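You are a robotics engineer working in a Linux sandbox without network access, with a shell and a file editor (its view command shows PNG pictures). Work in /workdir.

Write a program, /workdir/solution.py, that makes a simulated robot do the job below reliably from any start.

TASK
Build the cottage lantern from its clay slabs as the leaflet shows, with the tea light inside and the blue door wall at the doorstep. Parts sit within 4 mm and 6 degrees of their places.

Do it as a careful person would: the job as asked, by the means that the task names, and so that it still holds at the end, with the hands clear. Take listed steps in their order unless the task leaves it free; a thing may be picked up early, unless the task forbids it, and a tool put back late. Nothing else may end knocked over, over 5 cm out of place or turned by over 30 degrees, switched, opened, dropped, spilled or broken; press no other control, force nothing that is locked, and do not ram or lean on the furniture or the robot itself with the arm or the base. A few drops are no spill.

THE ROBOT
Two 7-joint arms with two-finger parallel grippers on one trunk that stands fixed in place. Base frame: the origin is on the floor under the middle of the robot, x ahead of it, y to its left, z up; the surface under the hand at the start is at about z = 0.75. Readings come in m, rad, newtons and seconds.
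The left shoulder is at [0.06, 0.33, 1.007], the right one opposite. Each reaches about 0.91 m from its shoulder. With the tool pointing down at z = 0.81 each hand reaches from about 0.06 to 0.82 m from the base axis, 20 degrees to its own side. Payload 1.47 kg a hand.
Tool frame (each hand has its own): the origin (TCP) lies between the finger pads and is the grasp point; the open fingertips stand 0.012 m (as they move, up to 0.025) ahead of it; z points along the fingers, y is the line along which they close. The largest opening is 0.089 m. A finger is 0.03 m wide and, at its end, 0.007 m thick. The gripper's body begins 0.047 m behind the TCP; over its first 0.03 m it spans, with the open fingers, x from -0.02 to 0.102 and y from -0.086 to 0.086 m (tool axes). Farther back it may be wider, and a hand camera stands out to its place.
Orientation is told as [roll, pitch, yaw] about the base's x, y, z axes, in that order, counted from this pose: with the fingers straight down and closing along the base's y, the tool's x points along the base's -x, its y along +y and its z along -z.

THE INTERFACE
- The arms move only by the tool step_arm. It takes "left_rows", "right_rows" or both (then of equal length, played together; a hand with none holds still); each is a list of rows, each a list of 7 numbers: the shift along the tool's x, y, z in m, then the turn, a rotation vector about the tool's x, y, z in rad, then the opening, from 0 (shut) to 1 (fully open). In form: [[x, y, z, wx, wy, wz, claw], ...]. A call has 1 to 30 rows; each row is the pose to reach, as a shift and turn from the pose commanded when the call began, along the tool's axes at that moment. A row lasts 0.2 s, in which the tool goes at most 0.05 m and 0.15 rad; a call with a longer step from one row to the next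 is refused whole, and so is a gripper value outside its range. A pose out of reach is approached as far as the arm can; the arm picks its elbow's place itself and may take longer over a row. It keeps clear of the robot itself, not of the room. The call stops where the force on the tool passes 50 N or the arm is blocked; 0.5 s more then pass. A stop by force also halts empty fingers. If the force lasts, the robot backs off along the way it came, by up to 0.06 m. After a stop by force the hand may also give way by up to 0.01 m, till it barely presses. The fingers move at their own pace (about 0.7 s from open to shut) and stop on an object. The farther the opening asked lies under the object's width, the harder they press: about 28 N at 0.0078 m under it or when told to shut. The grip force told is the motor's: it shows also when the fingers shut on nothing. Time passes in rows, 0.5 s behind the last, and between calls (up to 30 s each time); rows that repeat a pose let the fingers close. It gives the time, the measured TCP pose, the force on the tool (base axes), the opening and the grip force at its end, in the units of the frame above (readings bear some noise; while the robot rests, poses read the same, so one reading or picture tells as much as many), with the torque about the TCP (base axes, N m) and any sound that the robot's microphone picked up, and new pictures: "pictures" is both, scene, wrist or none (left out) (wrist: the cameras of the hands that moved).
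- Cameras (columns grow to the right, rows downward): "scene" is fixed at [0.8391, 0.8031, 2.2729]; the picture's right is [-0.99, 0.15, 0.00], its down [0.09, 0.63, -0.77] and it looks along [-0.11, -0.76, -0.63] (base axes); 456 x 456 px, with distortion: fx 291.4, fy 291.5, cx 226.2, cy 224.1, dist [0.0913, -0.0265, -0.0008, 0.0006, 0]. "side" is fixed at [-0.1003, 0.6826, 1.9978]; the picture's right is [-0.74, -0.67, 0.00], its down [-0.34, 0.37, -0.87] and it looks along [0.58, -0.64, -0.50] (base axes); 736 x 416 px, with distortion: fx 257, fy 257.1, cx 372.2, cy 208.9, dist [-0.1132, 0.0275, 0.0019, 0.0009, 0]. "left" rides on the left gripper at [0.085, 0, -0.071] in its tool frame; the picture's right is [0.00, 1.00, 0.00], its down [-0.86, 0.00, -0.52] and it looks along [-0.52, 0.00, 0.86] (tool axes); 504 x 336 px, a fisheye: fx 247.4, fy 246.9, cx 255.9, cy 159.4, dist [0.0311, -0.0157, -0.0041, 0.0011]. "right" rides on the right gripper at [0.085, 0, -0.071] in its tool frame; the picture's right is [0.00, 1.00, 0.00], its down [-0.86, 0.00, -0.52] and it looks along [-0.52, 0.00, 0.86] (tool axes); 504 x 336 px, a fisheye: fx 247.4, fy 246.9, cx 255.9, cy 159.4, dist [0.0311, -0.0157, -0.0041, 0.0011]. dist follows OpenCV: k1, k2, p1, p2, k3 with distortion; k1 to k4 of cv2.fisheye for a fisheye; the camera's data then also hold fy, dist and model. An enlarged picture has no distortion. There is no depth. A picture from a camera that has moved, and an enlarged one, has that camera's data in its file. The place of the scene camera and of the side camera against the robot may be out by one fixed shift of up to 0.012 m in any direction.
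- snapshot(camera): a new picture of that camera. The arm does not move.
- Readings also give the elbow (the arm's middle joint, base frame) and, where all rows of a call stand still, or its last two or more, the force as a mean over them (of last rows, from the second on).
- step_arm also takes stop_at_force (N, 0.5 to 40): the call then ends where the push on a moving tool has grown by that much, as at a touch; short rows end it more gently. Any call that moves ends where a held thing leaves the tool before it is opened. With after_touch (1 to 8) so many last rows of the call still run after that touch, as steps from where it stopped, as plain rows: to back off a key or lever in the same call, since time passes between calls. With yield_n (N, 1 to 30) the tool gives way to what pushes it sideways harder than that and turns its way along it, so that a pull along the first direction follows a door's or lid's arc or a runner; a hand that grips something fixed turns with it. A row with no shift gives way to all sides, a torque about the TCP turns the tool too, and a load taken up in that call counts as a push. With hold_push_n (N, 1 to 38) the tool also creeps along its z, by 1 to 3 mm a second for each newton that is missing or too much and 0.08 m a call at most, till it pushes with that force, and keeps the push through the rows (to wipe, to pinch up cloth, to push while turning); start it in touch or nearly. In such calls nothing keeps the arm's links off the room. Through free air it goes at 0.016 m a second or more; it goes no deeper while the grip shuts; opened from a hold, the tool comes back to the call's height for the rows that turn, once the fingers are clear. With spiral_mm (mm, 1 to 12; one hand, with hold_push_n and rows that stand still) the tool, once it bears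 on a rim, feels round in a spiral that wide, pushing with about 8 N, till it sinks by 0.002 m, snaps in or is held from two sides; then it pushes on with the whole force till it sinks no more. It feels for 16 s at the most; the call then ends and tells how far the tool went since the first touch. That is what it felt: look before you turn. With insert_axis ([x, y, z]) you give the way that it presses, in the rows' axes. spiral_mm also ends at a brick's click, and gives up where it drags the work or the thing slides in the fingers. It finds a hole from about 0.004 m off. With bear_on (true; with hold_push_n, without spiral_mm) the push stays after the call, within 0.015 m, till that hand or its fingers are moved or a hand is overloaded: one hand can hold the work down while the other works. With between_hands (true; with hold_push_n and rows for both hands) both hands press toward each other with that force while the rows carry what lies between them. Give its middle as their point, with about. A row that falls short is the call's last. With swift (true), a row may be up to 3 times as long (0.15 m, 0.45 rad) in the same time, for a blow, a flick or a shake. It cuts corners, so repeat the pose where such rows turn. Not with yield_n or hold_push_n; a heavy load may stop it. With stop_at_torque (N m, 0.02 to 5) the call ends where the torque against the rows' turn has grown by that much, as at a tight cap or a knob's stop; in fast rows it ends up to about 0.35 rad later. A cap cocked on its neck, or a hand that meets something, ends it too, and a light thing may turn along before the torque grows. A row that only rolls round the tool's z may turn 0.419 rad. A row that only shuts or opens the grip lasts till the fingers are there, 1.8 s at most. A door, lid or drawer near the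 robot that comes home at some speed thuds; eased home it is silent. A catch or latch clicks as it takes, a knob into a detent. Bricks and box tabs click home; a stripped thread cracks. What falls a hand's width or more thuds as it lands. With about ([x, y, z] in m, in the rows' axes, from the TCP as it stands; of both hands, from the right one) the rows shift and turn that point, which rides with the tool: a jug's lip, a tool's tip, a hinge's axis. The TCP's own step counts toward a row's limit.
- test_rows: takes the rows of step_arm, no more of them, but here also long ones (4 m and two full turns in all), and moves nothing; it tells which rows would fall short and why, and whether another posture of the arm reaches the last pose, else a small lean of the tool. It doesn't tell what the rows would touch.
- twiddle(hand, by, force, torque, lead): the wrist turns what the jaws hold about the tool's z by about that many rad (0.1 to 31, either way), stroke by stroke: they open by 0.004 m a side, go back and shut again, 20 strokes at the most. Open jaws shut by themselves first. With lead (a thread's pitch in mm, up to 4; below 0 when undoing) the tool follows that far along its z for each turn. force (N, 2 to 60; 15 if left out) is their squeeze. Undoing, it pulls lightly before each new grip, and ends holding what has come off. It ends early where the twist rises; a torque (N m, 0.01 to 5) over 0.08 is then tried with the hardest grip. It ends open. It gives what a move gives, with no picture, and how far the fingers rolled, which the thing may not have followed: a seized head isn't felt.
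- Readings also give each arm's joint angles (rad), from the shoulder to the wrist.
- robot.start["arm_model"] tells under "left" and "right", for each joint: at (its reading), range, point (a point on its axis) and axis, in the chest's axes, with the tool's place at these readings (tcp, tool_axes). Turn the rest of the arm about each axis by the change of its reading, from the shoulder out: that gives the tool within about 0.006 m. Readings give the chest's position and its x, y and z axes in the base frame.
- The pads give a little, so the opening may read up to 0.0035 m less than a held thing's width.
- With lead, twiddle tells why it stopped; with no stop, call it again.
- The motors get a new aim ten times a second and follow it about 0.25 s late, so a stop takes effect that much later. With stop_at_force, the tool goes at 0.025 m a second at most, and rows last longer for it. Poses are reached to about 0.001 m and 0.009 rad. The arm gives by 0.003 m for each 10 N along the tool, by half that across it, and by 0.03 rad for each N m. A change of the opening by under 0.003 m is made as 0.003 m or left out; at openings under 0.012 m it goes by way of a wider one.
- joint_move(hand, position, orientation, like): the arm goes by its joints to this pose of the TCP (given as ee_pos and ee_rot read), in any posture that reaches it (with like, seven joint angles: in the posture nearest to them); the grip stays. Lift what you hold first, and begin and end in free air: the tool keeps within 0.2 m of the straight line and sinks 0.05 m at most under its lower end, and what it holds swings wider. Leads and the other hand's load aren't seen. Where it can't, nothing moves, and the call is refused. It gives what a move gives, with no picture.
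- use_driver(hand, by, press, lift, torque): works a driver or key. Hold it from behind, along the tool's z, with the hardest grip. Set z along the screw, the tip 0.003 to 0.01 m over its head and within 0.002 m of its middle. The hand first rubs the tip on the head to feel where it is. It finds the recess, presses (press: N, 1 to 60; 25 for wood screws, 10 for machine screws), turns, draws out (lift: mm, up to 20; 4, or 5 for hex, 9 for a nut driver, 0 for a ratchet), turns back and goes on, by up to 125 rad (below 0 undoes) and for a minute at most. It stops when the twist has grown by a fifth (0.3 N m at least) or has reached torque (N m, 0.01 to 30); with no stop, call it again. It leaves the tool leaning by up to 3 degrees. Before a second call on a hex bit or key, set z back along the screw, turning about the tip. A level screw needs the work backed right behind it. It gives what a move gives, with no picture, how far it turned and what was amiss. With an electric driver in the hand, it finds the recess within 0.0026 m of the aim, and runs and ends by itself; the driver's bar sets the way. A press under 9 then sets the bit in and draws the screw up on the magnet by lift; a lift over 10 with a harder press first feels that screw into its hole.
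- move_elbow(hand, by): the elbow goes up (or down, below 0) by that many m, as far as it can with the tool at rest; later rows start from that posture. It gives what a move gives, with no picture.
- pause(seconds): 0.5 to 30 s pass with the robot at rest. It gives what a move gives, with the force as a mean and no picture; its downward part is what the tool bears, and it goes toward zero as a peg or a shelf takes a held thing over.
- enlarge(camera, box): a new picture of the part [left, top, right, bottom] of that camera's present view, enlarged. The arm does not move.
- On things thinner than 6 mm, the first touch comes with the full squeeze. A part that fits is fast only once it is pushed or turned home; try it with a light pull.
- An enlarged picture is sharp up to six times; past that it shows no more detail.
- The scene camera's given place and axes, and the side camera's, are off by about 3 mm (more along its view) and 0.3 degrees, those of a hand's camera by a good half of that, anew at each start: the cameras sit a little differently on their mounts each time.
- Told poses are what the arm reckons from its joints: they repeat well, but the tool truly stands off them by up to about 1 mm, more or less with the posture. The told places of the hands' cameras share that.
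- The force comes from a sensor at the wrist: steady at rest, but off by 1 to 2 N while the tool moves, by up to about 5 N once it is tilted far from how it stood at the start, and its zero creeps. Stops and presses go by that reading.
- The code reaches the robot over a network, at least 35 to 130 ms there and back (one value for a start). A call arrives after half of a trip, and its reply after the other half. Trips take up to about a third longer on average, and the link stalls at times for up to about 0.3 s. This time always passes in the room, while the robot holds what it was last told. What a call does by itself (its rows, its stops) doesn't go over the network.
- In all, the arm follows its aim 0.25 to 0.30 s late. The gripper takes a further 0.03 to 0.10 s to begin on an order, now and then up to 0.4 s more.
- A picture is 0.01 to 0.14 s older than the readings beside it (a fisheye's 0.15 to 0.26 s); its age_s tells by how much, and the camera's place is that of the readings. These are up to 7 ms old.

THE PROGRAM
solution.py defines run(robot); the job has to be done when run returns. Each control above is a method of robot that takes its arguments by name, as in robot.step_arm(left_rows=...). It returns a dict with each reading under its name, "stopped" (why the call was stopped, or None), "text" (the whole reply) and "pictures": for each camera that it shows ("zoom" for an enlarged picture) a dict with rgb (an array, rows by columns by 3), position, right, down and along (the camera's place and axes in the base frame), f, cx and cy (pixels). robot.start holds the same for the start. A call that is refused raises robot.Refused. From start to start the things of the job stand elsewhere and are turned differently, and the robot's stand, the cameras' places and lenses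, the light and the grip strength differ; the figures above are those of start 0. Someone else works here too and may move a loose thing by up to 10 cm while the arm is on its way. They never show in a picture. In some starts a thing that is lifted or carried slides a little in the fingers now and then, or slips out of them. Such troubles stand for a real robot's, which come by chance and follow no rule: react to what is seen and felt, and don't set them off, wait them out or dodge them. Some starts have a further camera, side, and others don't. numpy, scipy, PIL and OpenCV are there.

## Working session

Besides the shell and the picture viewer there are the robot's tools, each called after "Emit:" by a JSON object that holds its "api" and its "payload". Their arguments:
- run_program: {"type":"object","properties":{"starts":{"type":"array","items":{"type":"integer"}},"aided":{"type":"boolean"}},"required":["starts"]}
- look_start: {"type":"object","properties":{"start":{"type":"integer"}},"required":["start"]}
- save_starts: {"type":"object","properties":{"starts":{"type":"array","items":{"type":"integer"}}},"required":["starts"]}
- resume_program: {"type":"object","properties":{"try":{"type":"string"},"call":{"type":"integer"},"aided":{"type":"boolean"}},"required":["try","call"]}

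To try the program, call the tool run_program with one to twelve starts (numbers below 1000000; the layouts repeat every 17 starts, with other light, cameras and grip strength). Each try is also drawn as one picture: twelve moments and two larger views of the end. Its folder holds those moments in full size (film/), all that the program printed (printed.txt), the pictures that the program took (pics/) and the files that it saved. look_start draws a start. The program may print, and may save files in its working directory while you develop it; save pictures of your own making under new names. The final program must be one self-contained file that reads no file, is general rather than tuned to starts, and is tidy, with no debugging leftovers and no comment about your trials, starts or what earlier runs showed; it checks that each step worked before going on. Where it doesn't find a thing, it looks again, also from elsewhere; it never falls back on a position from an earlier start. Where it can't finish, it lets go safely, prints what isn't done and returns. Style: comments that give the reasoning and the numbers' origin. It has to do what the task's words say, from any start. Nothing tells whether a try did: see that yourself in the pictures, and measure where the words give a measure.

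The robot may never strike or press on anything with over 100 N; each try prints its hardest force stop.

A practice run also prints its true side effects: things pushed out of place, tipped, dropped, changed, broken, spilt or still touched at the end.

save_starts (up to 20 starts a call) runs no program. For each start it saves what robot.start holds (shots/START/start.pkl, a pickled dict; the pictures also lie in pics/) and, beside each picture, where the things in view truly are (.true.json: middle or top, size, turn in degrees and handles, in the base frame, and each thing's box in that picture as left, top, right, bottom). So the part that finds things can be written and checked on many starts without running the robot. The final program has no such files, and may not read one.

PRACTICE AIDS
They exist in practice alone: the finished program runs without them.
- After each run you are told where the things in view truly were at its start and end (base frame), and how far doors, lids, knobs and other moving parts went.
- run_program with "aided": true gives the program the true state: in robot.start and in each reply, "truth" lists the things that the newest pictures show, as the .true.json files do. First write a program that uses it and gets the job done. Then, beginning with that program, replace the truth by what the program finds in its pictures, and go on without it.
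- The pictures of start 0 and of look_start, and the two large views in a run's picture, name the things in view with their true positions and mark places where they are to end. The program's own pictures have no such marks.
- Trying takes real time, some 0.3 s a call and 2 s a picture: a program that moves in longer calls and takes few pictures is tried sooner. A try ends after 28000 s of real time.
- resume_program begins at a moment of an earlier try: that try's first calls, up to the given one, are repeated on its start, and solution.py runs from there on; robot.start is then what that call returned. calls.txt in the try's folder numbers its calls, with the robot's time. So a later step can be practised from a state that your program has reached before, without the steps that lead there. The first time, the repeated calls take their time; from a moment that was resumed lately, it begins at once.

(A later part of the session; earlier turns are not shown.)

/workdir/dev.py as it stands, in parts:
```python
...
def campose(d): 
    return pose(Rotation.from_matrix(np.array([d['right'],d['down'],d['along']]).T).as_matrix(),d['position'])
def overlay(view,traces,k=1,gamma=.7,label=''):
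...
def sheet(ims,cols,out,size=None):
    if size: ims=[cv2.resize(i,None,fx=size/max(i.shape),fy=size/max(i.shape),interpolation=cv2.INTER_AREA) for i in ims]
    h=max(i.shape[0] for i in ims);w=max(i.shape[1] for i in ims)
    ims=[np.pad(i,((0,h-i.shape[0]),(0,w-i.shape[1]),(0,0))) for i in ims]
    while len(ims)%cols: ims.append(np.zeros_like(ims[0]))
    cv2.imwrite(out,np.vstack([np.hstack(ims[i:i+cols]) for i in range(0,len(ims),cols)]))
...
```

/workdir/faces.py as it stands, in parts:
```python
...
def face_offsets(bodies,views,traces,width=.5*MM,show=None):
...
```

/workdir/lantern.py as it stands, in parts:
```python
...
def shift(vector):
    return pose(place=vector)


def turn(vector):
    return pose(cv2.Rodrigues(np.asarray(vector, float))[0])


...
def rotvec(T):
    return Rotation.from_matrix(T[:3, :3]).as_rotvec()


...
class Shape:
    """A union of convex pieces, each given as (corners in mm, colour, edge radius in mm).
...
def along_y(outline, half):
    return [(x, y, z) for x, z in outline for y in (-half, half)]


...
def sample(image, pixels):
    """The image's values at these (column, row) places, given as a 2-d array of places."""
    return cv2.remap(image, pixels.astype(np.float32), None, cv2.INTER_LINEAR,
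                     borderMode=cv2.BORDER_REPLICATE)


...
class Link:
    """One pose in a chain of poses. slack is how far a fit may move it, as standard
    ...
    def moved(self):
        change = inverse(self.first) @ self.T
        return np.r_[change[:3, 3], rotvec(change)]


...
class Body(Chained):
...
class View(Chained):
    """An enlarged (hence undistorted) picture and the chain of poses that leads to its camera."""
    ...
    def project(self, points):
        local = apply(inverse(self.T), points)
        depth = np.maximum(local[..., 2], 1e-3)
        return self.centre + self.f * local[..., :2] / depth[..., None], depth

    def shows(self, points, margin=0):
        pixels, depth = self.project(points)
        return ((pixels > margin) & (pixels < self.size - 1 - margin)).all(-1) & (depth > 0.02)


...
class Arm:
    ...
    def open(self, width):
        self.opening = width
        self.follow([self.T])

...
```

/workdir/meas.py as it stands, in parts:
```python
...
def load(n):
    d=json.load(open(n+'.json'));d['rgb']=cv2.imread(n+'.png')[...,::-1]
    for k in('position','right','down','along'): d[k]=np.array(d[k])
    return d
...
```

Emit:
{"api": "run_program", "payload": {"starts": [1,2,3,6,8,11,16]}}

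```text
start 1: the program ran to its end; ended at 36 s after 32 calls; force stops 0; side effects: none; picture: runs/010_start1/film.png
truly, at the start (base frame, m): green floor slab middle [0.567, 0.072, 0.773], turned -173.0 degrees; battery tea light middle [0.387, -0.176, 0.778], turned -171.0 degrees; brown corner post middle [0.539, -0.304, 0.806], turned -125.0 degrees; brown corner post middle [0.462, -0.285, 0.806], turned 74.0 degrees; brown corner post middle [0.47, -0.221, 0.806], turned -32.0 degrees; brown corner post middle [0.427, -0.004, 0.806], turned 11.0 degrees; door wall middle [0.5, 0.275, 0.779], turned -90.0 degrees; long grey wall middle [0.43, 0.275, 0.779], turned -90.0 degrees; short grey wall middle [0.43, 0.405, 0.779], turned -90.0 degrees; short grey wall middle [0.5, 0.405, 0.779], turned -90.0 degrees; window wall middle [0.57, 0.275, 0.779], turned -90.0 degrees; window wall middle [0.64, 0.275, 0.779], turned -90.0 degrees; gable wall middle [0.57, 0.405, 0.795], turned -90.0 degrees; gable wall middle [0.64, 0.405, 0.795], turned -90.0 degrees; ridge beam middle [0.347, 0.253, 0.757], turned 83.0 degrees; crested roof piece middle [0.62, -0.08, 0.795], turned -90.0 degrees
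truly, at the end (base frame, m): green floor slab middle [0.567, 0.072, 0.773], turned -173.0 degrees; battery tea light middle [0.387, -0.176, 0.778], turned -171.0 degrees; brown corner post middle [0.539, -0.304, 0.806], turned -125.0 degrees; brown corner post middle [0.462, -0.285, 0.806], turned 74.0 degrees; brown corner post middle [0.47, -0.221, 0.806], turned -32.0 degrees; brown corner post middle [0.427, -0.004, 0.806], turned 11.0 degrees; door wall middle [0.5, 0.275, 0.779], turned -90.0 degrees; long grey wall middle [0.43, 0.275, 0.779], turned -90.0 degrees; short grey wall middle [0.43, 0.405, 0.779], turned -90.0 degrees; short grey wall middle [0.5, 0.405, 0.779], turned -90.0 degrees; window wall middle [0.57, 0.275, 0.779], turned -90.0 degrees; window wall middle [0.64, 0.275, 0.779], turned -90.0 degrees; gable wall middle [0.57, 0.405, 0.795], turned -90.0 degrees; gable wall middle [0.64, 0.405, 0.795], turned -90.0 degrees; ridge beam middle [0.347, 0.253, 0.757], turned 83.0 degrees; crested roof piece middle [0.62, -0.08, 0.795], turned -90.0 degrees

start 2: the program ran to its end; ended at 35 s after 32 calls; force stops 0; side effects: none; picture: runs/010_start2/film.png
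truly, at the start (base frame, m): green floor slab middle [0.633, -0.025, 0.773], turned 176.0 degrees; battery tea light middle [0.482, -0.168, 0.778], turned -16.0 degrees; brown corner post middle [0.433, 0.02, 0.806], turned 5.0 degrees; brown corner post middle [0.478, -0.528, 0.762], turned -151.0 degrees; brown corner post middle [0.601, -0.5, 0.796], turned 14.0 degrees; brown corner post middle [0.415, -0.31, 0.796], turned -172.0 degrees; door wall middle [0.55, 0.125, 0.779], turned -90.0 degrees; long grey wall middle [0.48, 0.125, 0.779], turned -90.0 degrees; short grey wall middle [0.48, 0.255, 0.779], turned -90.0 degrees; short grey wall middle [0.55, 0.255, 0.779], turned -90.0 degrees; window wall middle [0.62, 0.125, 0.779], turned -90.0 degrees; window wall middle [0.69, 0.125, 0.779], turned -90.0 degrees; gable wall middle [0.62, 0.255, 0.795], turned -90.0 degrees; gable wall middle [0.69, 0.255, 0.795], turned -90.0 degrees; ridge beam middle [0.396, -0.163, 0.757], turned -95.0 degrees; crested roof piece middle [0.67, -0.23, 0.795], turned -90.0 degrees
truly, at the end (base frame, m): green floor slab middle [0.633, -0.025, 0.773], turned 176.0 degrees; battery tea light middle [0.482, -0.168, 0.778], turned -16.0 degrees; brown corner post middle [0.433, 0.02, 0.806], turned 5.0 degrees; brown corner post middle [0.478, -0.528, 0.762], turned -151.0 degrees; brown corner post middle [0.601, -0.5, 0.796], turned 14.0 degrees; brown corner post middle [0.415, -0.31, 0.796], turned -172.0 degrees; door wall middle [0.55, 0.125, 0.779], turned -90.0 degrees; long grey wall middle [0.48, 0.125, 0.779], turned -90.0 degrees; short grey wall middle [0.48, 0.255, 0.779], turned -90.0 degrees; short grey wall middle [0.55, 0.255, 0.779], turned -90.0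 degrees; window wall middle [0.62, 0.125, 0.779], turned -90.0 degrees; window wall middle [0.69, 0.125, 0.779], turned -90.0 degrees; gable wall middle [0.62, 0.255, 0.795], turned -90.0 degrees; gable wall middle [0.69, 0.255, 0.795], turned -90.0 degrees; ridge beam middle [0.396, -0.163, 0.757], turned -95.0 degrees; crested roof piece middle [0.67, -0.23, 0.795], turned -90.0 degrees

start 3: the program ran to its end; ended at 38 s after 32 calls; force stops 0; side effects: none; picture: runs/010_start3/film.png
truly, at the start (base frame, m): green floor slab middle [0.683, -0.101, 0.773], turned -90.0 degrees; battery tea light middle [0.461, -0.199, 0.773], turned -178.0 degrees; brown corner post middle [0.688, -0.415, 0.806], turned 87.0 degrees; brown corner post middle [0.564, -0.349, 0.806], turned 109.0 degrees; brown corner post middle [0.574, -0.164, 0.806], turned 164.0 degrees; brown corner post middle [0.638, -0.342, 0.806], turned -2.0 degrees; door wall middle [0.597, 0.094, 0.779], turned -90.0 degrees; long grey wall middle [0.527, 0.094, 0.779], turned -90.0 degrees; short grey wall middle [0.527, 0.224, 0.779], turned -90.0 degrees; short grey wall middle [0.597, 0.224, 0.779], turned -90.0 degrees; window wall middle [0.667, 0.094, 0.779], turned -90.0 degrees; window wall middle [0.737, 0.094, 0.779], turned -90.0 degrees; gable wall middle [0.667, 0.224, 0.795], turned -90.0 degrees; gable wall middle [0.737, 0.224, 0.795], turned -90.0 degrees; ridge beam middle [0.526, -0.183, 0.778], turned 86.0 degrees; crested roof piece middle [0.718, -0.261, 0.795], turned -90.0 degrees
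truly, at the end (base frame, m): green floor slab middle [0.683, -0.101, 0.773], turned -90.0 degrees; battery tea light middle [0.461, -0.199, 0.773], turned -178.0 degrees; brown corner post middle [0.688, -0.415, 0.806], turned 87.0 degrees; brown corner post middle [0.564, -0.349, 0.806], turned 109.0 degrees; brown corner post middle [0.574, -0.164, 0.806], turned 164.0 degrees; brown corner post middle [0.638, -0.342, 0.806], turned -2.0 degrees; door wall middle [0.597, 0.094, 0.779], turned -90.0 degrees; long grey wall middle [0.527, 0.094, 0.779], turned -90.0 degrees; short grey wall middle [0.527, 0.224, 0.779], turned -90.0 degrees; short grey wall middle [0.597, 0.224, 0.779], turned -90.0 degrees; window wall middle [0.667, 0.094, 0.779], turned -90.0 degrees; window wall middle [0.737, 0.094, 0.779], turned -90.0 degrees; gable wall middle [0.667, 0.224, 0.795], turned -90.0 degrees; gable wall middle [0.737, 0.224, 0.795], turned -90.0 degrees; ridge beam middle [0.526, -0.183, 0.778], turned 86.0 degrees; crested roof piece middle [0.718, -0.261, 0.795], turned -90.0 degrees

start 6: the program ran to its end; ended at 38 s after 32 calls; force stops 0; side effects: none; picture: runs/010_start6/film.png
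truly, at the start (base frame, m): green floor slab middle [0.632, -0.03, 0.773], turned -90.0 degrees; battery tea light middle [0.488, -0.17, 0.778], turned 171.0 degrees; brown corner post middle [0.556, -0.256, 0.806], turned 134.0 degrees; brown corner post middle [0.411, -0.113, 0.796], turned 125.0 degrees; brown corner post middle [0.625, -0.505, 0.762], turned -14.0 degrees; brown corner post middle [0.413, -0.284, 0.796], turned 0.0 degrees; door wall middle [0.546, 0.164, 0.779], turned -90.0 degrees; long grey wall middle [0.476, 0.164, 0.779], turned -90.0 degrees; short grey wall middle [0.475, 0.294, 0.779], turned -90.0 degrees; short grey wall middle [0.545, 0.294, 0.779], turned -90.0 degrees; window wall middle [0.616, 0.165, 0.779], turned -90.0 degrees; window wall middle [0.686, 0.165, 0.779], turned -90.0 degrees; gable wall middle [0.615, 0.295, 0.795], turned -90.0 degrees; gable wall middle [0.685, 0.295, 0.795], turned -90.0 degrees; ridge beam middle [0.527, 0.002, 0.778], turned -94.0 degrees; crested roof piece middle [0.668, -0.216, 0.795], turned -179.0 degrees
truly, at the end (base frame, m): green floor slab middle [0.632, -0.03, 0.773], turned -90.0 degrees; battery tea light middle [0.488, -0.17, 0.778], turned 171.0 degrees; brown corner post middle [0.556, -0.256, 0.806], turned 134.0 degrees; brown corner post middle [0.411, -0.113, 0.796], turned 125.0 degrees; brown corner post middle [0.625, -0.505, 0.762], turned -14.0 degrees; brown corner post middle [0.413, -0.284, 0.796], turned 0.0 degrees; door wall middle [0.546, 0.164, 0.779], turned -90.0 degrees; long grey wall middle [0.476, 0.164, 0.779], turned -90.0 degrees; short grey wall middle [0.475, 0.294, 0.779], turned -90.0 degrees; short grey wall middle [0.545, 0.294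, 0.779], turned -90.0 degrees; window wall middle [0.616, 0.165, 0.779], turned -90.0 degrees; window wall middle [0.686, 0.165, 0.779], turned -90.0 degrees; gable wall middle [0.615, 0.295, 0.795], turned -90.0 degrees; gable wall middle [0.685, 0.295, 0.795], turned -90.0 degrees; ridge beam middle [0.527, 0.002, 0.778], turned -94.0 degrees; crested roof piece middle [0.668, -0.216, 0.795], turned -179.0 degrees

start 8: the program ran to its end; ended at 41 s after 32 calls; force stops 0; side effects: none; picture: runs/010_start8/film.png
truly, at the start (base frame, m): green floor slab middle [0.685, -0.02, 0.773], turned -90.0 degrees; battery tea light middle [0.484, -0.313, 0.778], turned 62.0 degrees; brown corner post middle [0.682, -0.416, 0.806], turned -166.0 degrees; brown corner post middle [0.533, -0.486, 0.762], turned -3.0 degrees; brown corner post middle [0.598, -0.178, 0.806], turned 97.0 degrees; brown corner post middle [0.576, -0.383, 0.806], turned -64.0 degrees; door wall middle [0.6, 0.175, 0.779], turned -90.0 degrees; long grey wall middle [0.53, 0.175, 0.779], turned -90.0 degrees; short grey wall middle [0.53, 0.305, 0.779], turned -90.0 degrees; short grey wall middle [0.6, 0.305, 0.779], turned -90.0 degrees; window wall middle [0.67, 0.175, 0.779], turned -90.0 degrees; window wall middle [0.74, 0.175, 0.779], turned -90.0 degrees; gable wall middle [0.67, 0.305, 0.795], turned -90.0 degrees; gable wall middle [0.74, 0.305, 0.795], turned -90.0 degrees; ridge beam middle [0.499, 0.091, 0.778], turned 92.0 degrees; crested roof piece middle [0.72, -0.18, 0.795], turned -90.0 degrees
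truly, at the end (base frame, m): green floor slab middle [0.685, -0.02, 0.773], turned -90.0 degrees; battery tea light middle [0.484, -0.313, 0.778], turned 62.0 degrees; brown corner post middle [0.682, -0.416, 0.806], turned -166.0 degrees; brown corner post middle [0.533, -0.486, 0.762], turned -3.0 degrees; brown corner post middle [0.598, -0.178, 0.806], turned 97.0 degrees; brown corner post middle [0.576, -0.383, 0.806], turned -64.0 degrees; door wall middle [0.6, 0.175, 0.779], turned -90.0 degrees; long grey wall middle [0.53, 0.175, 0.779], turned -90.0 degrees; short grey wall middle [0.53, 0.305, 0.779], turned -90.0 degrees; short grey wall middle [0.6, 0.305, 0.779], turned -90.0 degrees; window wall middle [0.67, 0.175, 0.779], turned -90.0 degrees; window wall middle [0.74, 0.175, 0.779], turned -90.0 degrees; gable wall middle [0.67, 0.305, 0.795], turned -90.0 degrees; gable wall middle [0.74, 0.305, 0.795], turned -90.0 degrees; ridge beam middle [0.499, 0.091, 0.778], turned 92.0 degrees; crested roof piece middle [0.72, -0.18, 0.795], turned -90.0 degrees

start 11: the program ran to its end; ended at 36 s after 32 calls; force stops 0; side effects: none; picture: runs/010_start11/film.png
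truly, at the start (base frame, m): green floor slab middle [0.578, -0.053, 0.773], turned -90.0 degrees; battery tea light middle [0.42, -0.309, 0.778], turned -162.0 degrees; brown corner post middle [0.541, -0.51, 0.762], turned -180.0 degrees; brown corner post middle [0.493, -0.399, 0.806], turned -12.0 degrees; brown corner post middle [0.472, -0.52, 0.762], turned -178.0 degrees; brown corner post middle [0.665, -0.533, 0.762], turned -176.0 degrees; door wall middle [0.492, 0.142, 0.779], turned -90.0 degrees; long grey wall middle [0.422, 0.141, 0.779], turned -90.0 degrees; short grey wall middle [0.421, 0.271, 0.779], turned -90.0 degrees; short grey wall middle [0.491, 0.272, 0.779], turned -90.0 degrees; window wall middle [0.562, 0.142, 0.779], turned -90.0 degrees; window wall middle [0.632, 0.142, 0.779], turned -90.0 degrees; gable wall middle [0.561, 0.272, 0.795], turned -90.0 degrees; gable wall middle [0.631, 0.272, 0.795], turned -90.0 degrees; ridge beam middle [0.436, -0.08, 0.778], turned -96.0 degrees; crested roof piece middle [0.614, -0.213, 0.795], turned -90.0 degrees
truly, at the end (base frame, m): green floor slab middle [0.578, -0.053, 0.773], turned -90.0 degrees; battery tea light middle [0.42, -0.309, 0.778], turned -162.0 degrees; brown corner post middle [0.541, -0.51, 0.762], turned -180.0 degrees; brown corner post middle [0.493, -0.399, 0.806], turned -12.0 degrees; brown corner post middle [0.472, -0.52, 0.762], turned -178.0 degrees; brown corner post middle [0.665, -0.533, 0.762], turned -176.0 degrees; door wall middle [0.492, 0.142, 0.779], turned -90.0 degrees; long grey wall middle [0.422, 0.141, 0.779], turned -90.0 degrees; short grey wall middle [0.421, 0.271, 0.779], turned -90.0 degrees; short grey wall middle [0.491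, 0.272, 0.779], turned -90.0 degrees; window wall middle [0.562, 0.142, 0.779], turned -90.0 degrees; window wall middle [0.632, 0.142, 0.779], turned -90.0 degrees; gable wall middle [0.561, 0.272, 0.795], turned -90.0 degrees; gable wall middle [0.631, 0.272, 0.795], turned -90.0 degrees; ridge beam middle [0.436, -0.08, 0.778], turned -96.0 degrees; crested roof piece middle [0.614, -0.213, 0.795], turned -90.0 degrees

start 16: the program ran to its end; ended at 36 s after 32 calls; force stops 0; side effects: none; picture: runs/010_start16/film.png
truly, at the start (base frame, m): green floor slab middle [0.505, 0.02, 0.773], turned 2.0 degrees; battery tea light middle [0.31, -0.083, 0.773], turned -161.0 degrees; brown corner post middle [0.338, 0.043, 0.806], turned 2.0 degrees; brown corner post middle [0.431, -0.253, 0.806], turned -83.0 degrees; brown corner post middle [0.581, -0.1, 0.806], turned -96.0 degrees; brown corner post middle [0.507, -0.455, 0.762], turned -178.0 degrees; door wall middle [0.441, 0.199, 0.779], turned -89.0 degrees; long grey wall middle [0.371, 0.198, 0.779], turned -89.0 degrees; short grey wall middle [0.369, 0.328, 0.779], turned -89.0 degrees; short grey wall middle [0.439, 0.329, 0.779], turned -89.0 degrees; window wall middle [0.51, 0.2, 0.779], turned -89.0 degrees; window wall middle [0.58, 0.201, 0.779], turned -89.0 degrees; gable wall middle [0.509, 0.33, 0.795], turned -89.0 degrees; gable wall middle [0.579, 0.331, 0.795], turned -89.0 degrees; ridge beam middle [0.378, 0.003, 0.778], turned -89.0 degrees; crested roof piece middle [0.364, -0.297, 0.795], turned 9.0 degrees
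truly, at the end (base frame, m): green floor slab middle [0.505, 0.02, 0.773], turned 2.0 degrees; battery tea light middle [0.31, -0.083, 0.773], turned -161.0 degrees; brown corner post middle [0.338, 0.043, 0.806], turned 2.0 degrees; brown corner post middle [0.431, -0.253, 0.806], turned -83.0 degrees; brown corner post middle [0.581, -0.1, 0.806], turned -96.0 degrees; brown corner post middle [0.507, -0.455, 0.762], turned -178.0 degrees; door wall middle [0.441, 0.199, 0.779], turned -89.0 degrees; long grey wall middle [0.371, 0.198, 0.779], turned -89.0 degrees; short grey wall middle [0.369, 0.328, 0.779], turned -89.0 degrees; short grey wall middle [0.439, 0.329, 0.779], turned -89.0 degrees; window wall middle [0.51, 0.2, 0.779], turned -89.0 degrees; window wall middle [0.58, 0.201, 0.779], turned -89.0 degrees; gable wall middle [0.509, 0.33, 0.795], turned -89.0 degrees; gable wall middle [0.579, 0.331, 0.795], turned -89.0 degrees; ridge beam middle [0.378, 0.003, 0.778], turned -89.0 degrees; crested roof piece middle [0.364, -0.297, 0.795], turned 9.0 degrees
```

```bash
cd /workdir && ls runs/010_start1 && python - <<'E'
from dev import *
import pickle
for s,out in((6,'v/a.png'),):
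    d=pickle.load(open(f'runs/010_start{s}/survey.pkl','rb'))
    for k,side,T,w,p in d['pics']: print(k,side,p['rgb'].shape,p['f'],p['cx'],p['cy'],w)
    sheet([np.ascontiguousarray(p[4]['rgb'][...,::-1]) for p in d['pics']],3,out)
E
```

```text
calls.txt
film
film.png
pics
printed.txt
solution.py
survey.pkl
survey right (504, 504, 3) 304.8 250.5 330.3 0.0888
survey right (504, 504, 3) 266.3 250.5 351.6 0.0888
survey right (504, 504, 3) 303.3 251.6 337.7 0.0888
fingers right (504, 504, 3) 306.6 256.0 132.5 0.0888
survey right (504, 504, 3) 263.3 252.7 355.3 0.0888
fingers right (504, 504, 3) 306.6 256.0 132.5 0.0888
survey left (504, 504, 3) 305.0 252.7 329.6 0.0888
survey left (504, 504, 3) 267.4 253.8 351.4 0.0888
survey left (504, 504, 3) 302.6 251.6 339.2 0.0888
fingers left (504, 504, 3) 305.5 258.2 129.4 0.0888
survey left (504, 504, 3) 264.5 253.8 355.1 0.0888
fingers left (504, 504, 3) 305.5 258.2 129.4 0.0888
```

View /workdir/v/a.png

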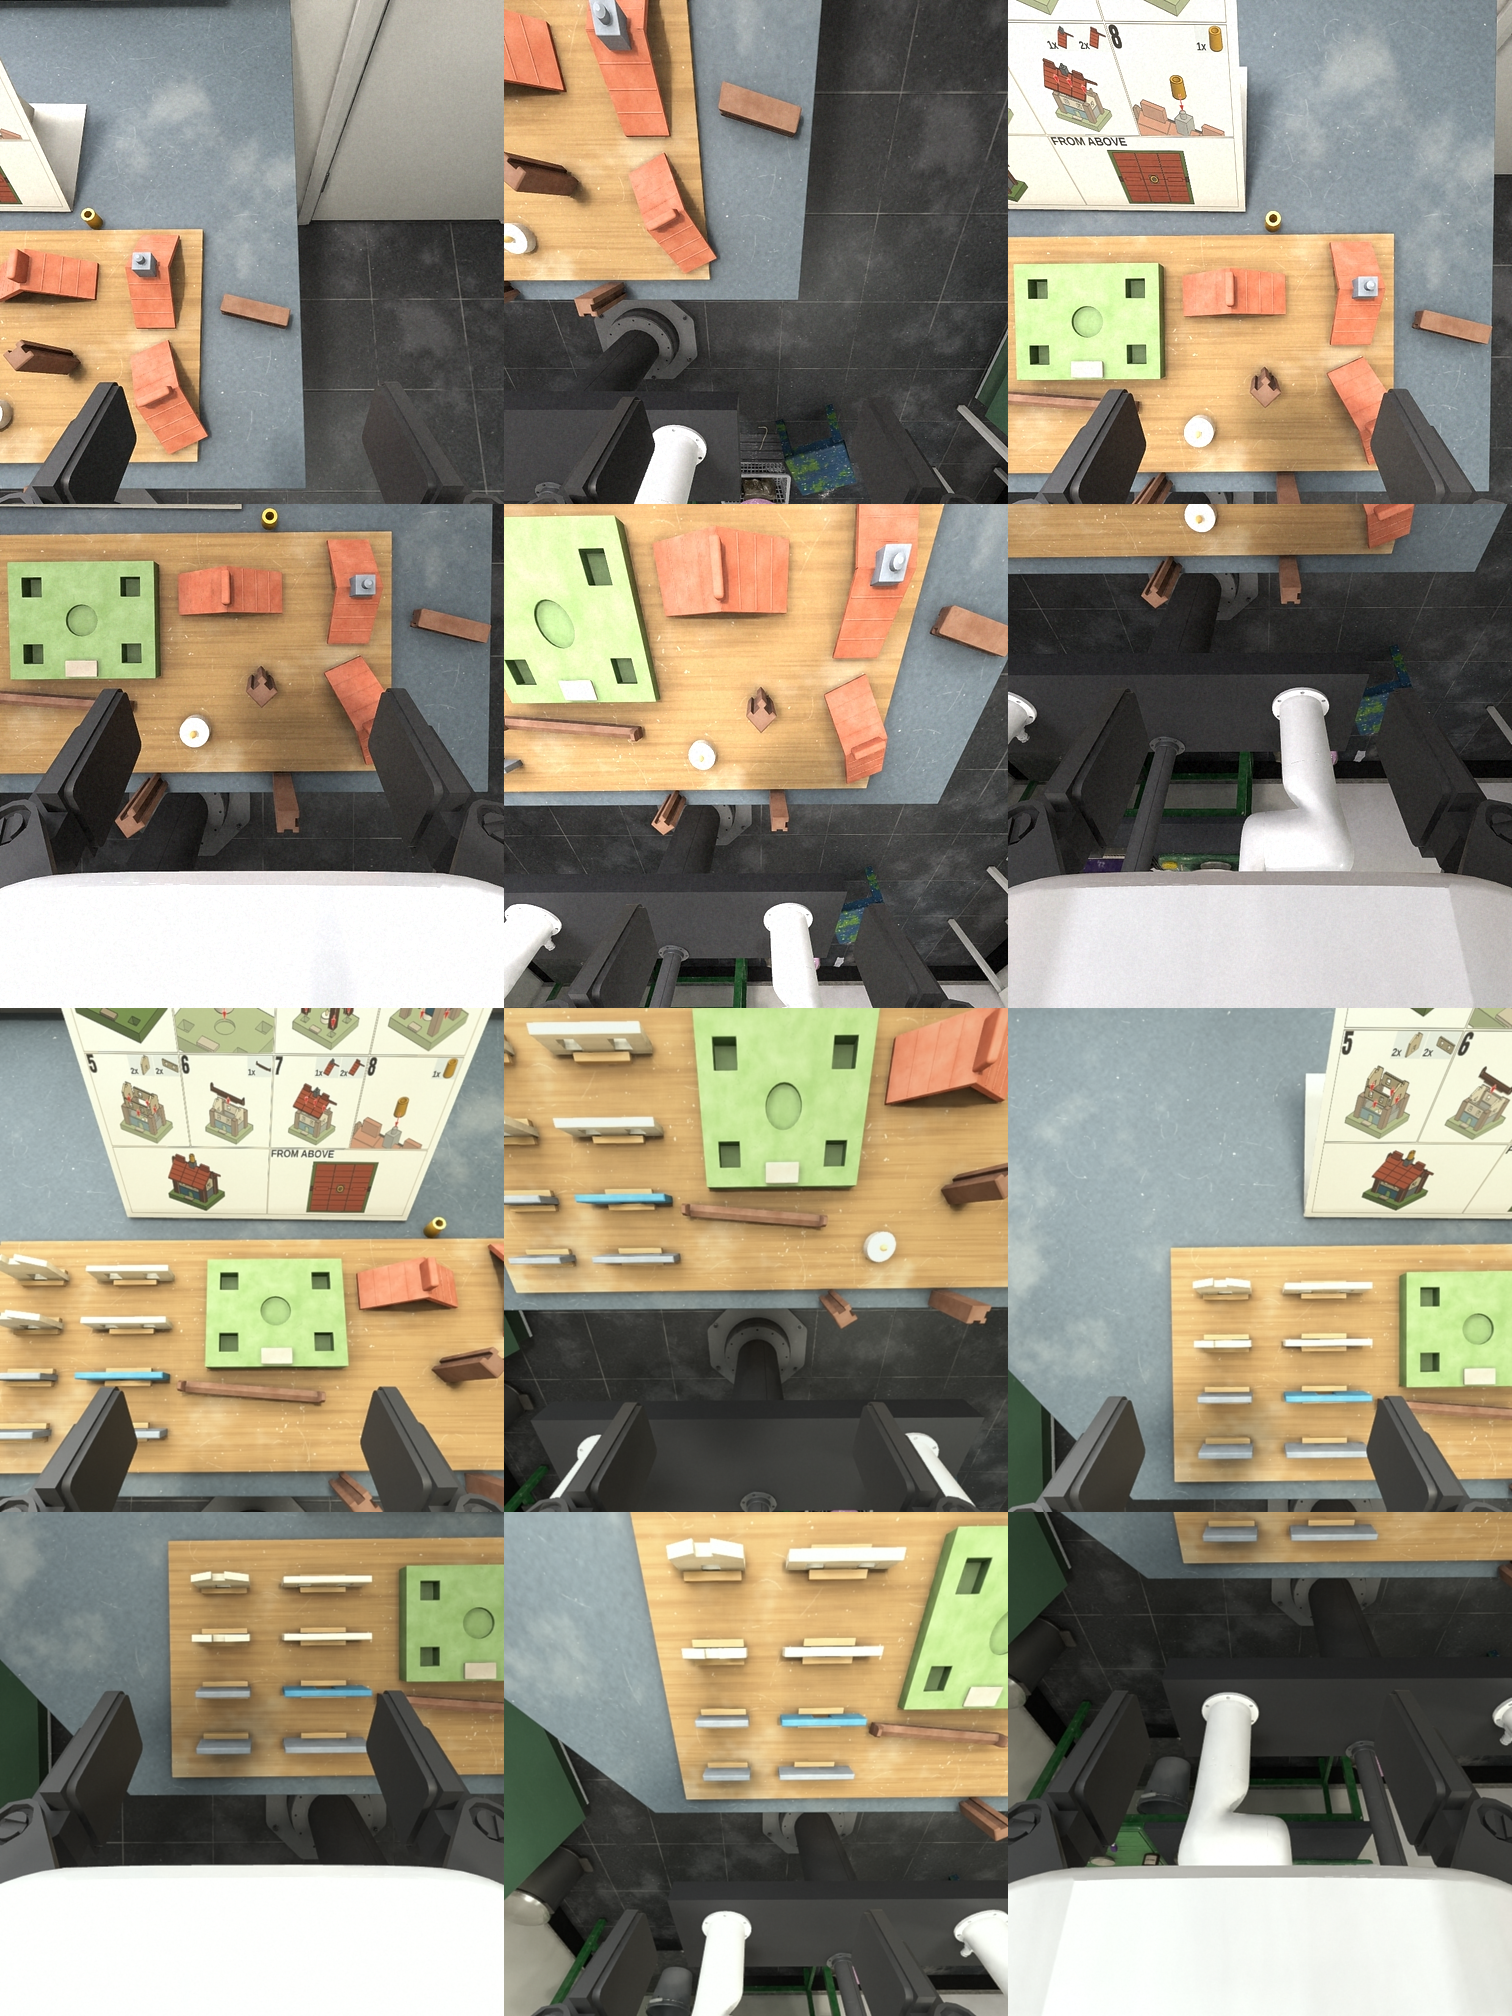

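```bash
cd /workdir && cat >> dev.py <<'E'
import pickle
def survey_pics(s):
    f=sorted(glob.glob(f'/workdir/runs/0[01][08]_start{s}/survey.pkl'))[-1]
    d=pickle.load(open(f,'rb'));return [(side,T,w,p) for k,side,T,w,p in d['pics'] if k=='survey'],d['mounts']
def ortho(view,z,xr=(.25,1.0),yr=(-.65,.55),res=.001):
    x,y=np.meshgrid(np.arange(xr[1],xr[0],-res),np.arange(yr[1],yr[0],-res),indexing='ij')
    P=np.stack([x,y,np.full_like(x,z)],-1);u=view.project(P)[0]
    return sample(np.ascontiguousarray(view.rgb[...,::-1]),u),view.shows(P)
E
python - <<'E'
from dev import *
ims=[]
for s in (6,16):
    pics,m=survey_pics(s);vs=[View(p,[campose(p)]) for _,_,_,p in pics]
    st=[ortho(v,.76) for v in vs]
    A=np.array([np.where(ok[...,None],im,np.nan) for im,ok in st]);im=np.nan_to_num(np.nanmedian(A,0)).astype('u1')
    for x in np.arange(.3,1,.1): r=int(round((1-x)*1000));cv2.line(im,(0,r),(1200,r),(255,255,0),1);cv2.putText(im,'%.1f'%x,(0,r),0,.5,(0,255,255),1)
    for y in np.arange(-.6,.55,.1): c=int(round((.55-y)*1000));cv2.line(im,(c,0),(c,750),(255,255,0),1);cv2.putText(im,'%.1f'%y,(c,12),0,.5,(0,255,255),1)
    ims.append(im)
sheet(ims,1,'v/a.png')
E
```

```text
(no output)
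```

View /workdir/v/a.png

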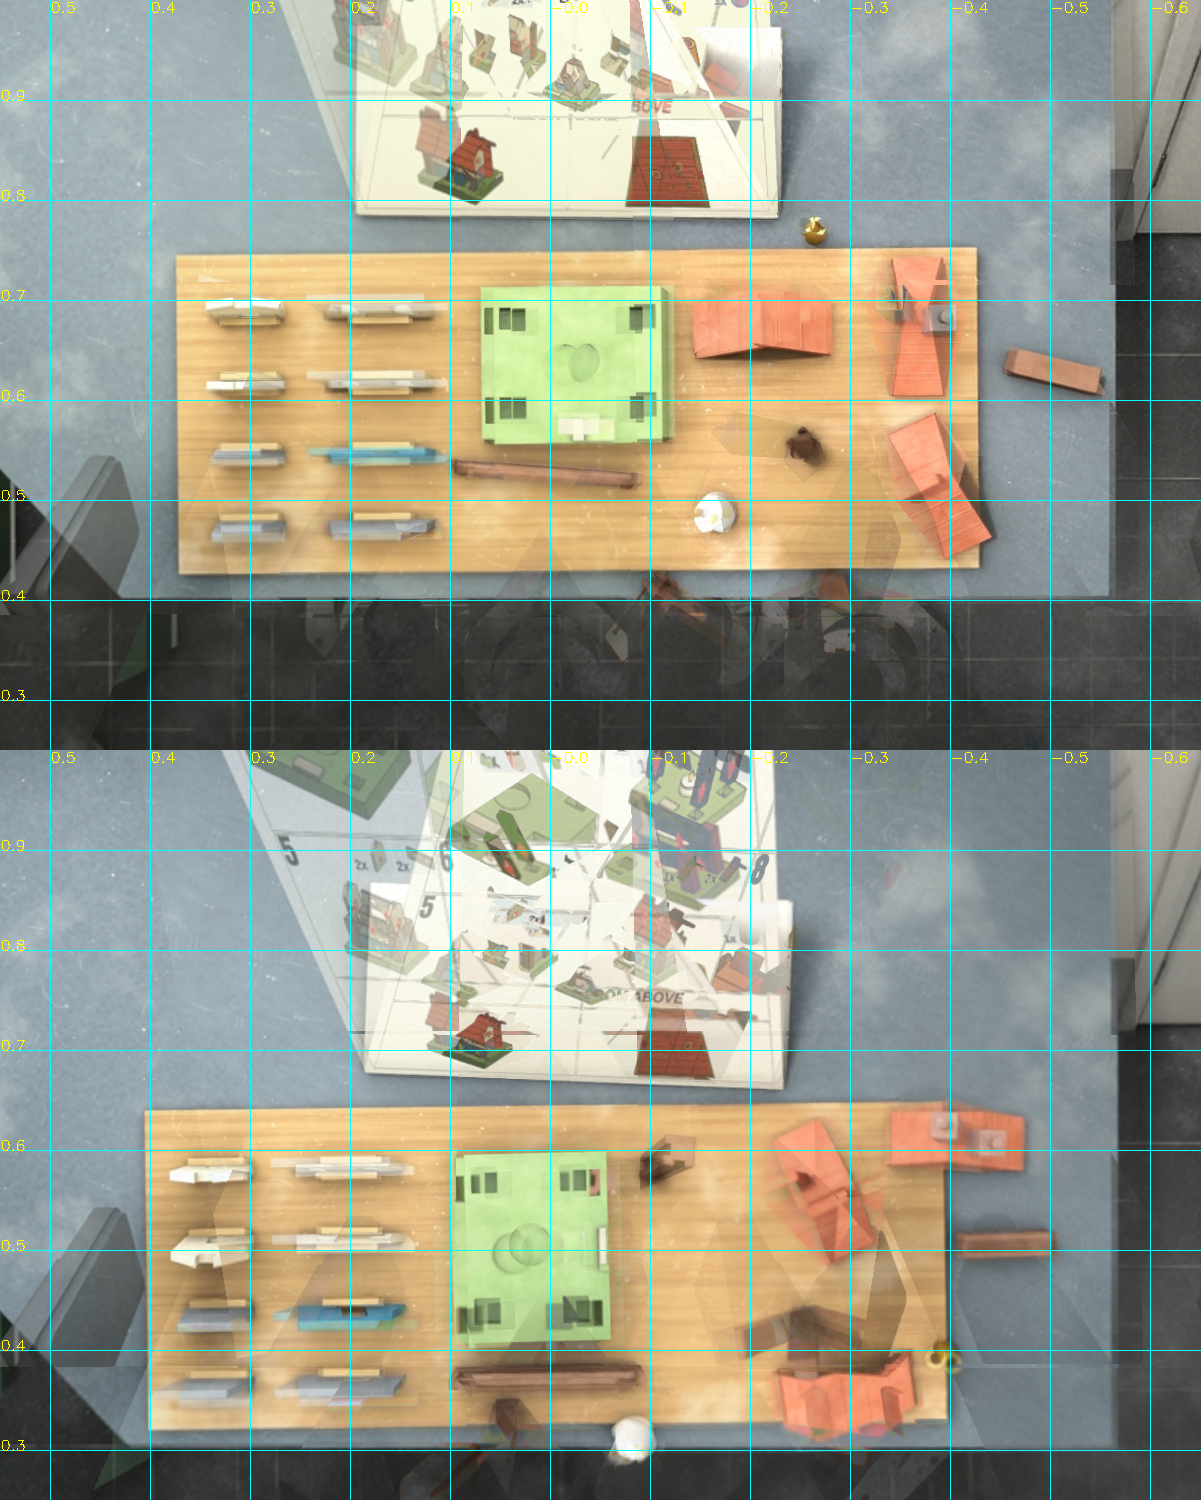

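```bash
cd /workdir && cat > t6.py <<'E'
from faces import *
np.set_printoptions(precision=2,suppress=True,linewidth=150)
def leaf(a,L): return Shape([(along_y([(0,0),(L*np.sin(a*DEG),L*np.cos(a*DEG)),(L*np.sin(a*DEG)+2,L*np.cos(a*DEG)-1),(3,0)],210),WHITE,0),(box((3,190),210,(0,1.5)),WHITE,0)],spacing=8)
pics,m=survey_pics(0);vs=[View(p,[campose(p)]) for _,_,_,p in pics]
vs2=[View(d,[campose(d)]) for d in map(loadpic,[f'runs/003_start0/leaf{k:02d}' for k in range(12)])]
res=[]
for a in (20,25,30,35,40):
  for L in (297,):
    best=None;sh=leaf(a,L)
    for x in (.765,.78,.795):
      for y in (-.04,-.02,0,.02):
        b=Body(sh,Link(shift([x,y,.75]),[20,20,.3,.01,.01,6]));fit([b],vs,reach=15*MM)
        if best is None or b.support>best.support: best=b
    print(a,L,best.support,best.T[:3,3],rotvec(best.T)/DEG);res.append(best)
best=max(res,key=lambda b:b.support);best.kind='l'
tr=fit([best],vs+vs2,reach=3*MM);face_offsets([best],vs+vs2,tr)
sheet([overlay(v,tr) for v in (vs[2],vs[4],vs[6],vs2[3],vs2[8],vs2[11])],3,'v/a.png')
E
python t6.py
```

```text
20 297 0.5239631757606737 [ 0.78 -0.05  0.75] [ 0.01 -0.   -6.21]
25 297 0.5672784308104026 [ 0.78 -0.05  0.75] [ 0.01 -0.   -6.22]
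30 297 0.5206089445742897 [ 0.78 -0.05  0.75] [-0.01 -0.01 -6.26]
35 297 0.5302652714030668 [ 0.78 -0.05  0.75] [ 0.01 -0.   -6.18]
40 297 0.5145706482824318 [ 0.78 -0.05  0.75] [ 0.01 -0.   -6.17]

l: P 0.0 0.0 -1.0 0.0 -0.59 | P 0.0 1.0 -0.0 210.0 +0.51 | 
```

View /workdir/v/a.png

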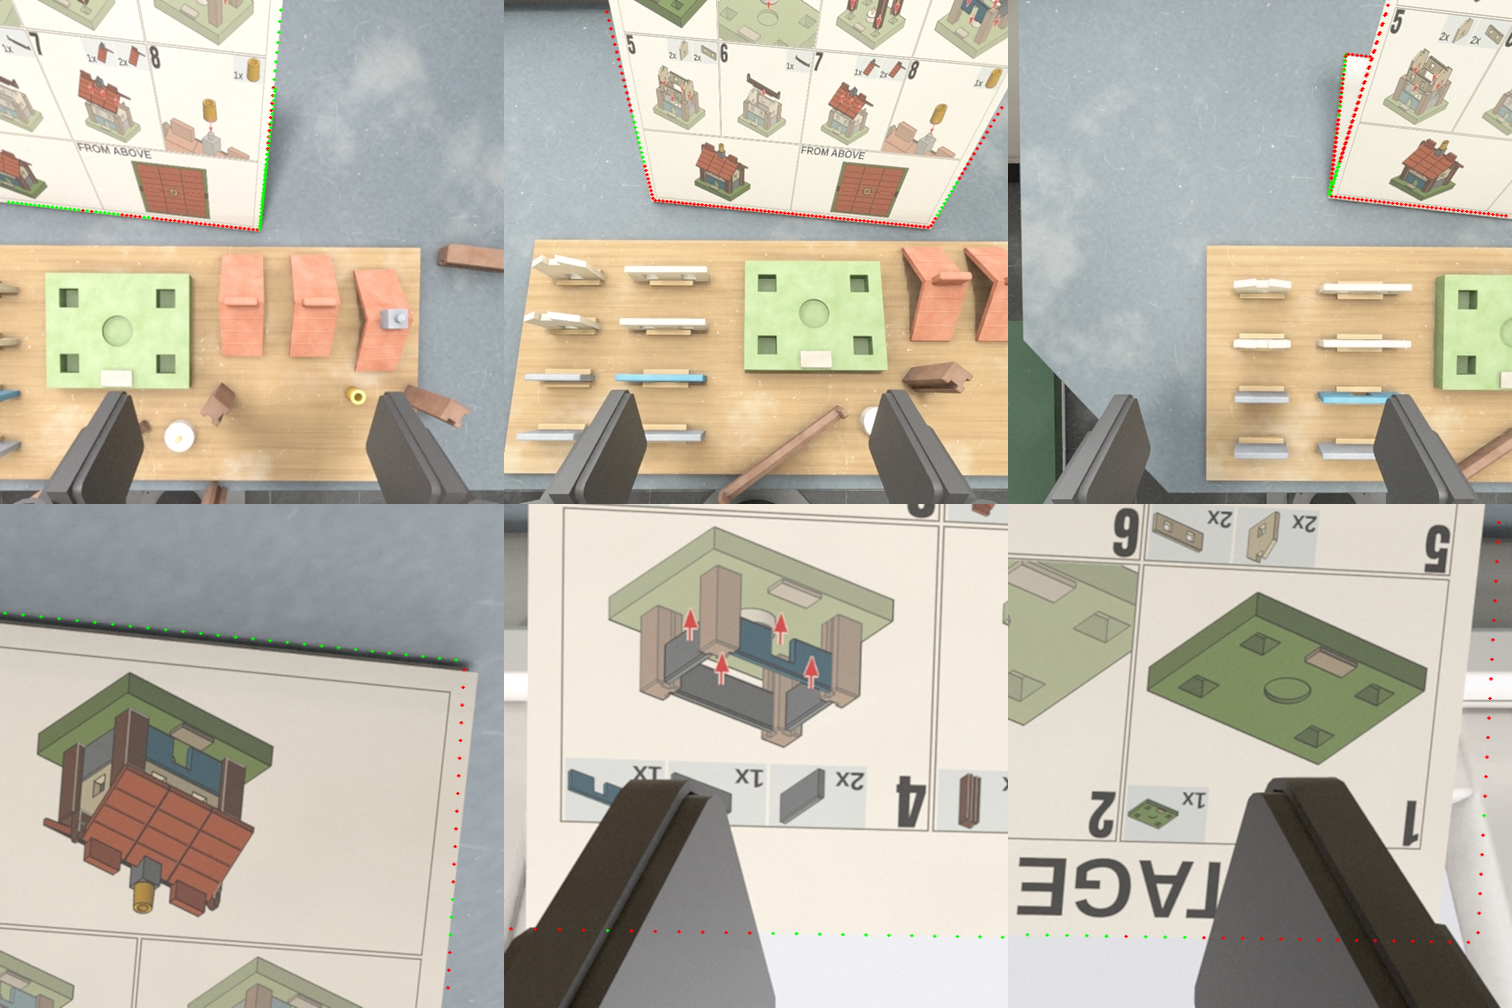

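```bash
cd /workdir && cat > t6.py <<'E'
from faces import *
np.set_printoptions(precision=4,suppress=True,linewidth=150)
pics,m=survey_pics(0);vs=[View(p,[campose(p)]) for _,_,_,p in pics]
vs2=[View(d,[campose(d)]) for d in map(loadpic,[f'runs/003_start0/leaf{k:02d}' for k in range(12)])]
for L in (290,297,305):
  for a in (25,30):
    sh=Shape([(box((0,1),210,(0,L)),WHITE,0)],spacing=6)
    b=Body(sh,Link(shift([.783,-.05,.754])@turn(-6.2*DEG*Z)@turn(a*DEG*Y),[20,20,5,.01,5,3]));b.kind='l'
    tr=fit([b],vs+vs2,reach=6*MM);print(L,a,b.support,b.T[:3,3],np.arccos(b.T[2,2])/DEG)
# fingers
def pad(r=5,half=15.5,th=6.5):
    out=[(s*(half-r+r*np.cos(t)),-r+r*np.sin(t)) for s in(1,-1) for t in np.linspace(0,np.pi/2,4)]+[(half,-40),(-half,-40)]
    return [(x,y,z) for x,z in out for y in(0,th)]
F=Shape([(pad(),DARK,.3),(box(8.5,(6.5,13.5),(-40,-10)),DARK,.5),(box(15,(2,18),(-52,-40)),DARK,.5)])
def tip(w): return (25.2-55+np.sqrt(55**2-(w/MM/2-9)**2))*MM
ims=[];R=[]
for s in (0,1,2,3,6,8,11,16):
    pics,m=survey_pics(s)
    for side in('right','left'):
        mount=Link(m[side],[2,2,2,.15,.15,.15])
        vs=[View(p,[mount]) for sd,_,_,p in pics if sd==side][::2]
        w=.0888;B=[Body(F,Link(turn(Z*k*np.pi)@shift([0,w/2,tip(w)]),[.001]*6)) for k in(0,1)]
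        for b in B: b.kind='f'
        tr=fit(B,vs,reach=2.5*MM);R.append((m[side][:3,:3]@mount.moved()[:3]*1e3));print(s,side,R[-1],mount.moved()[3:]*1e3,B[0].support,B[1].support,m[side][:3,3])
        if side=='right' and s in(0,1,2): face_offsets(B,vs,tr);ims.append(overlay(vs[1],tr,k=2)[740:])
print(np.mean(R,0),np.std(R,0))
sheet(ims,1,'v/a.png')
E
python t6.py
```

```text
290 25 0.44652067027228437 [ 0.7809 -0.0503  0.753 ] 29.954214335420136
290 30 0.4524772529209303 [ 0.781  -0.0502  0.7529] 29.915729587712573
297 25 0.44339805581285796 [ 0.7809 -0.0504  0.7538] 30.025647721509074
297 30 0.4440072354531462 [ 0.781  -0.0503  0.7537] 29.990209141057427
305 25 0.48134777347724245 [ 0.7808 -0.0502  0.7525] 29.90390901455455
305 30 0.4822486921527586 [ 0.7809 -0.0502  0.7525] 29.88339840122872
0 right [ 0.3074 -0.8411  0.5991] [-0.6579 -0.8849 -0.7766] 0.458340527026538 0.5743071332744912 [ 0.0842 -0.     -0.0711]

f: P 1.0 0.0 -0.0 15.5 +0.57 | 
0 left [ 2.1282 -0.9849  1.5568] [ 0.5587 -0.6503 -0.2358] 0.5506593821311699 0.5852581898610175 [ 0.084   0.0004 -0.0712]
1 right [-2.3562  1.9545  2.0771] [ 0.0783 -0.4896 -0.1566] 0.40677792507122723 0.6392803783578321 [ 0.0855 -0.0008 -0.0713]

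f: P 1.0 0.0 -0.0 15.5 +0.46 | 
1 left [0.2144 0.8313 2.35  ] [-0.6965  1.4103  0.0433] 0.5529164387457095 0.594516295845761 [ 0.0845 -0.001  -0.071 ]
2 right [-2.1218  0.8838  2.5172] [ 0.882  -0.1735  1.3324] 0.5013279754450609 0.6191467146491139 [ 0.0855 -0.0003 -0.0709]

f: P 1.0 0.0 -0.0 15.5 +0.72 | 
2 left [-2.1743 -0.9325  3.981 ] [1.3044 1.0154 0.3715] 0.5949287014255069 0.5660133700004532 [ 0.0852 -0.0009 -0.071 ]
3 right [-1.6445  0.9114  1.4685] [-1.341   0.1536  1.9447] 0.48704738699313693 0.5590125352530647 [ 0.0856 -0.0004 -0.0708]
3 left [-1.9392  0.6841  1.972 ] [-2.1511  0.3006 -0.2419] 0.5079363924312313 0.5062424082905722 [ 0.0856 -0.0005 -0.0709]
6 right [-1.2988  0.1358  1.6049] [ 1.9274 -2.3902  0.8499] 0.5127635322040011 0.5727769833782937 [ 0.0849  0.0007 -0.0714]
6 left [-1.8444  0.3841 -0.7299] [ 3.8731 -0.705   0.6677] 0.570049533664331 0.5949238424446848 [ 0.0854  0.0013 -0.0708]
8 right [-2.1721  0.2399  0.097 ] [-1.0812 -0.4461  0.6892] 0.4720445564097896 0.5725761744518878 [ 0.0854 -0.0004 -0.071 ]
8 left [-1.9125  1.4453  1.039 ] [-0.3839 -1.0226 -1.5813] 0.5193694877355097 0.530760750490728 [ 0.0855 -0.0006 -0.071 ]
11 right [-0.3705  0.7457  2.3318] [-0.7936 -0.5385 -1.3076] 0.4292438343300036 0.6057002220709041 [ 0.0845 -0.0006 -0.0711]
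11 left [ 3.0199  1.0194 -0.1179] [-1.9338 -1.3325 -2.3302] 0.542752753383589 0.5589657579850397 [ 0.084   0.0002 -0.0713]
16 right [-0.5238  0.3167  3.3313] [-1.2292 -0.5134  0.9141] 0.4553513114517544 0.6064842520970509 [ 0.0848 -0.0009 -0.071 ]
16 left [-1.5222  0.8545  1.25  ] [0.5628 1.4978 1.1599] 0.5838296319258512 0.54754934981121 [ 0.0843 -0.0011 -0.0707]
[-0.8882  0.478   1.583 ] [1.5534 0.7992 1.2006]
```

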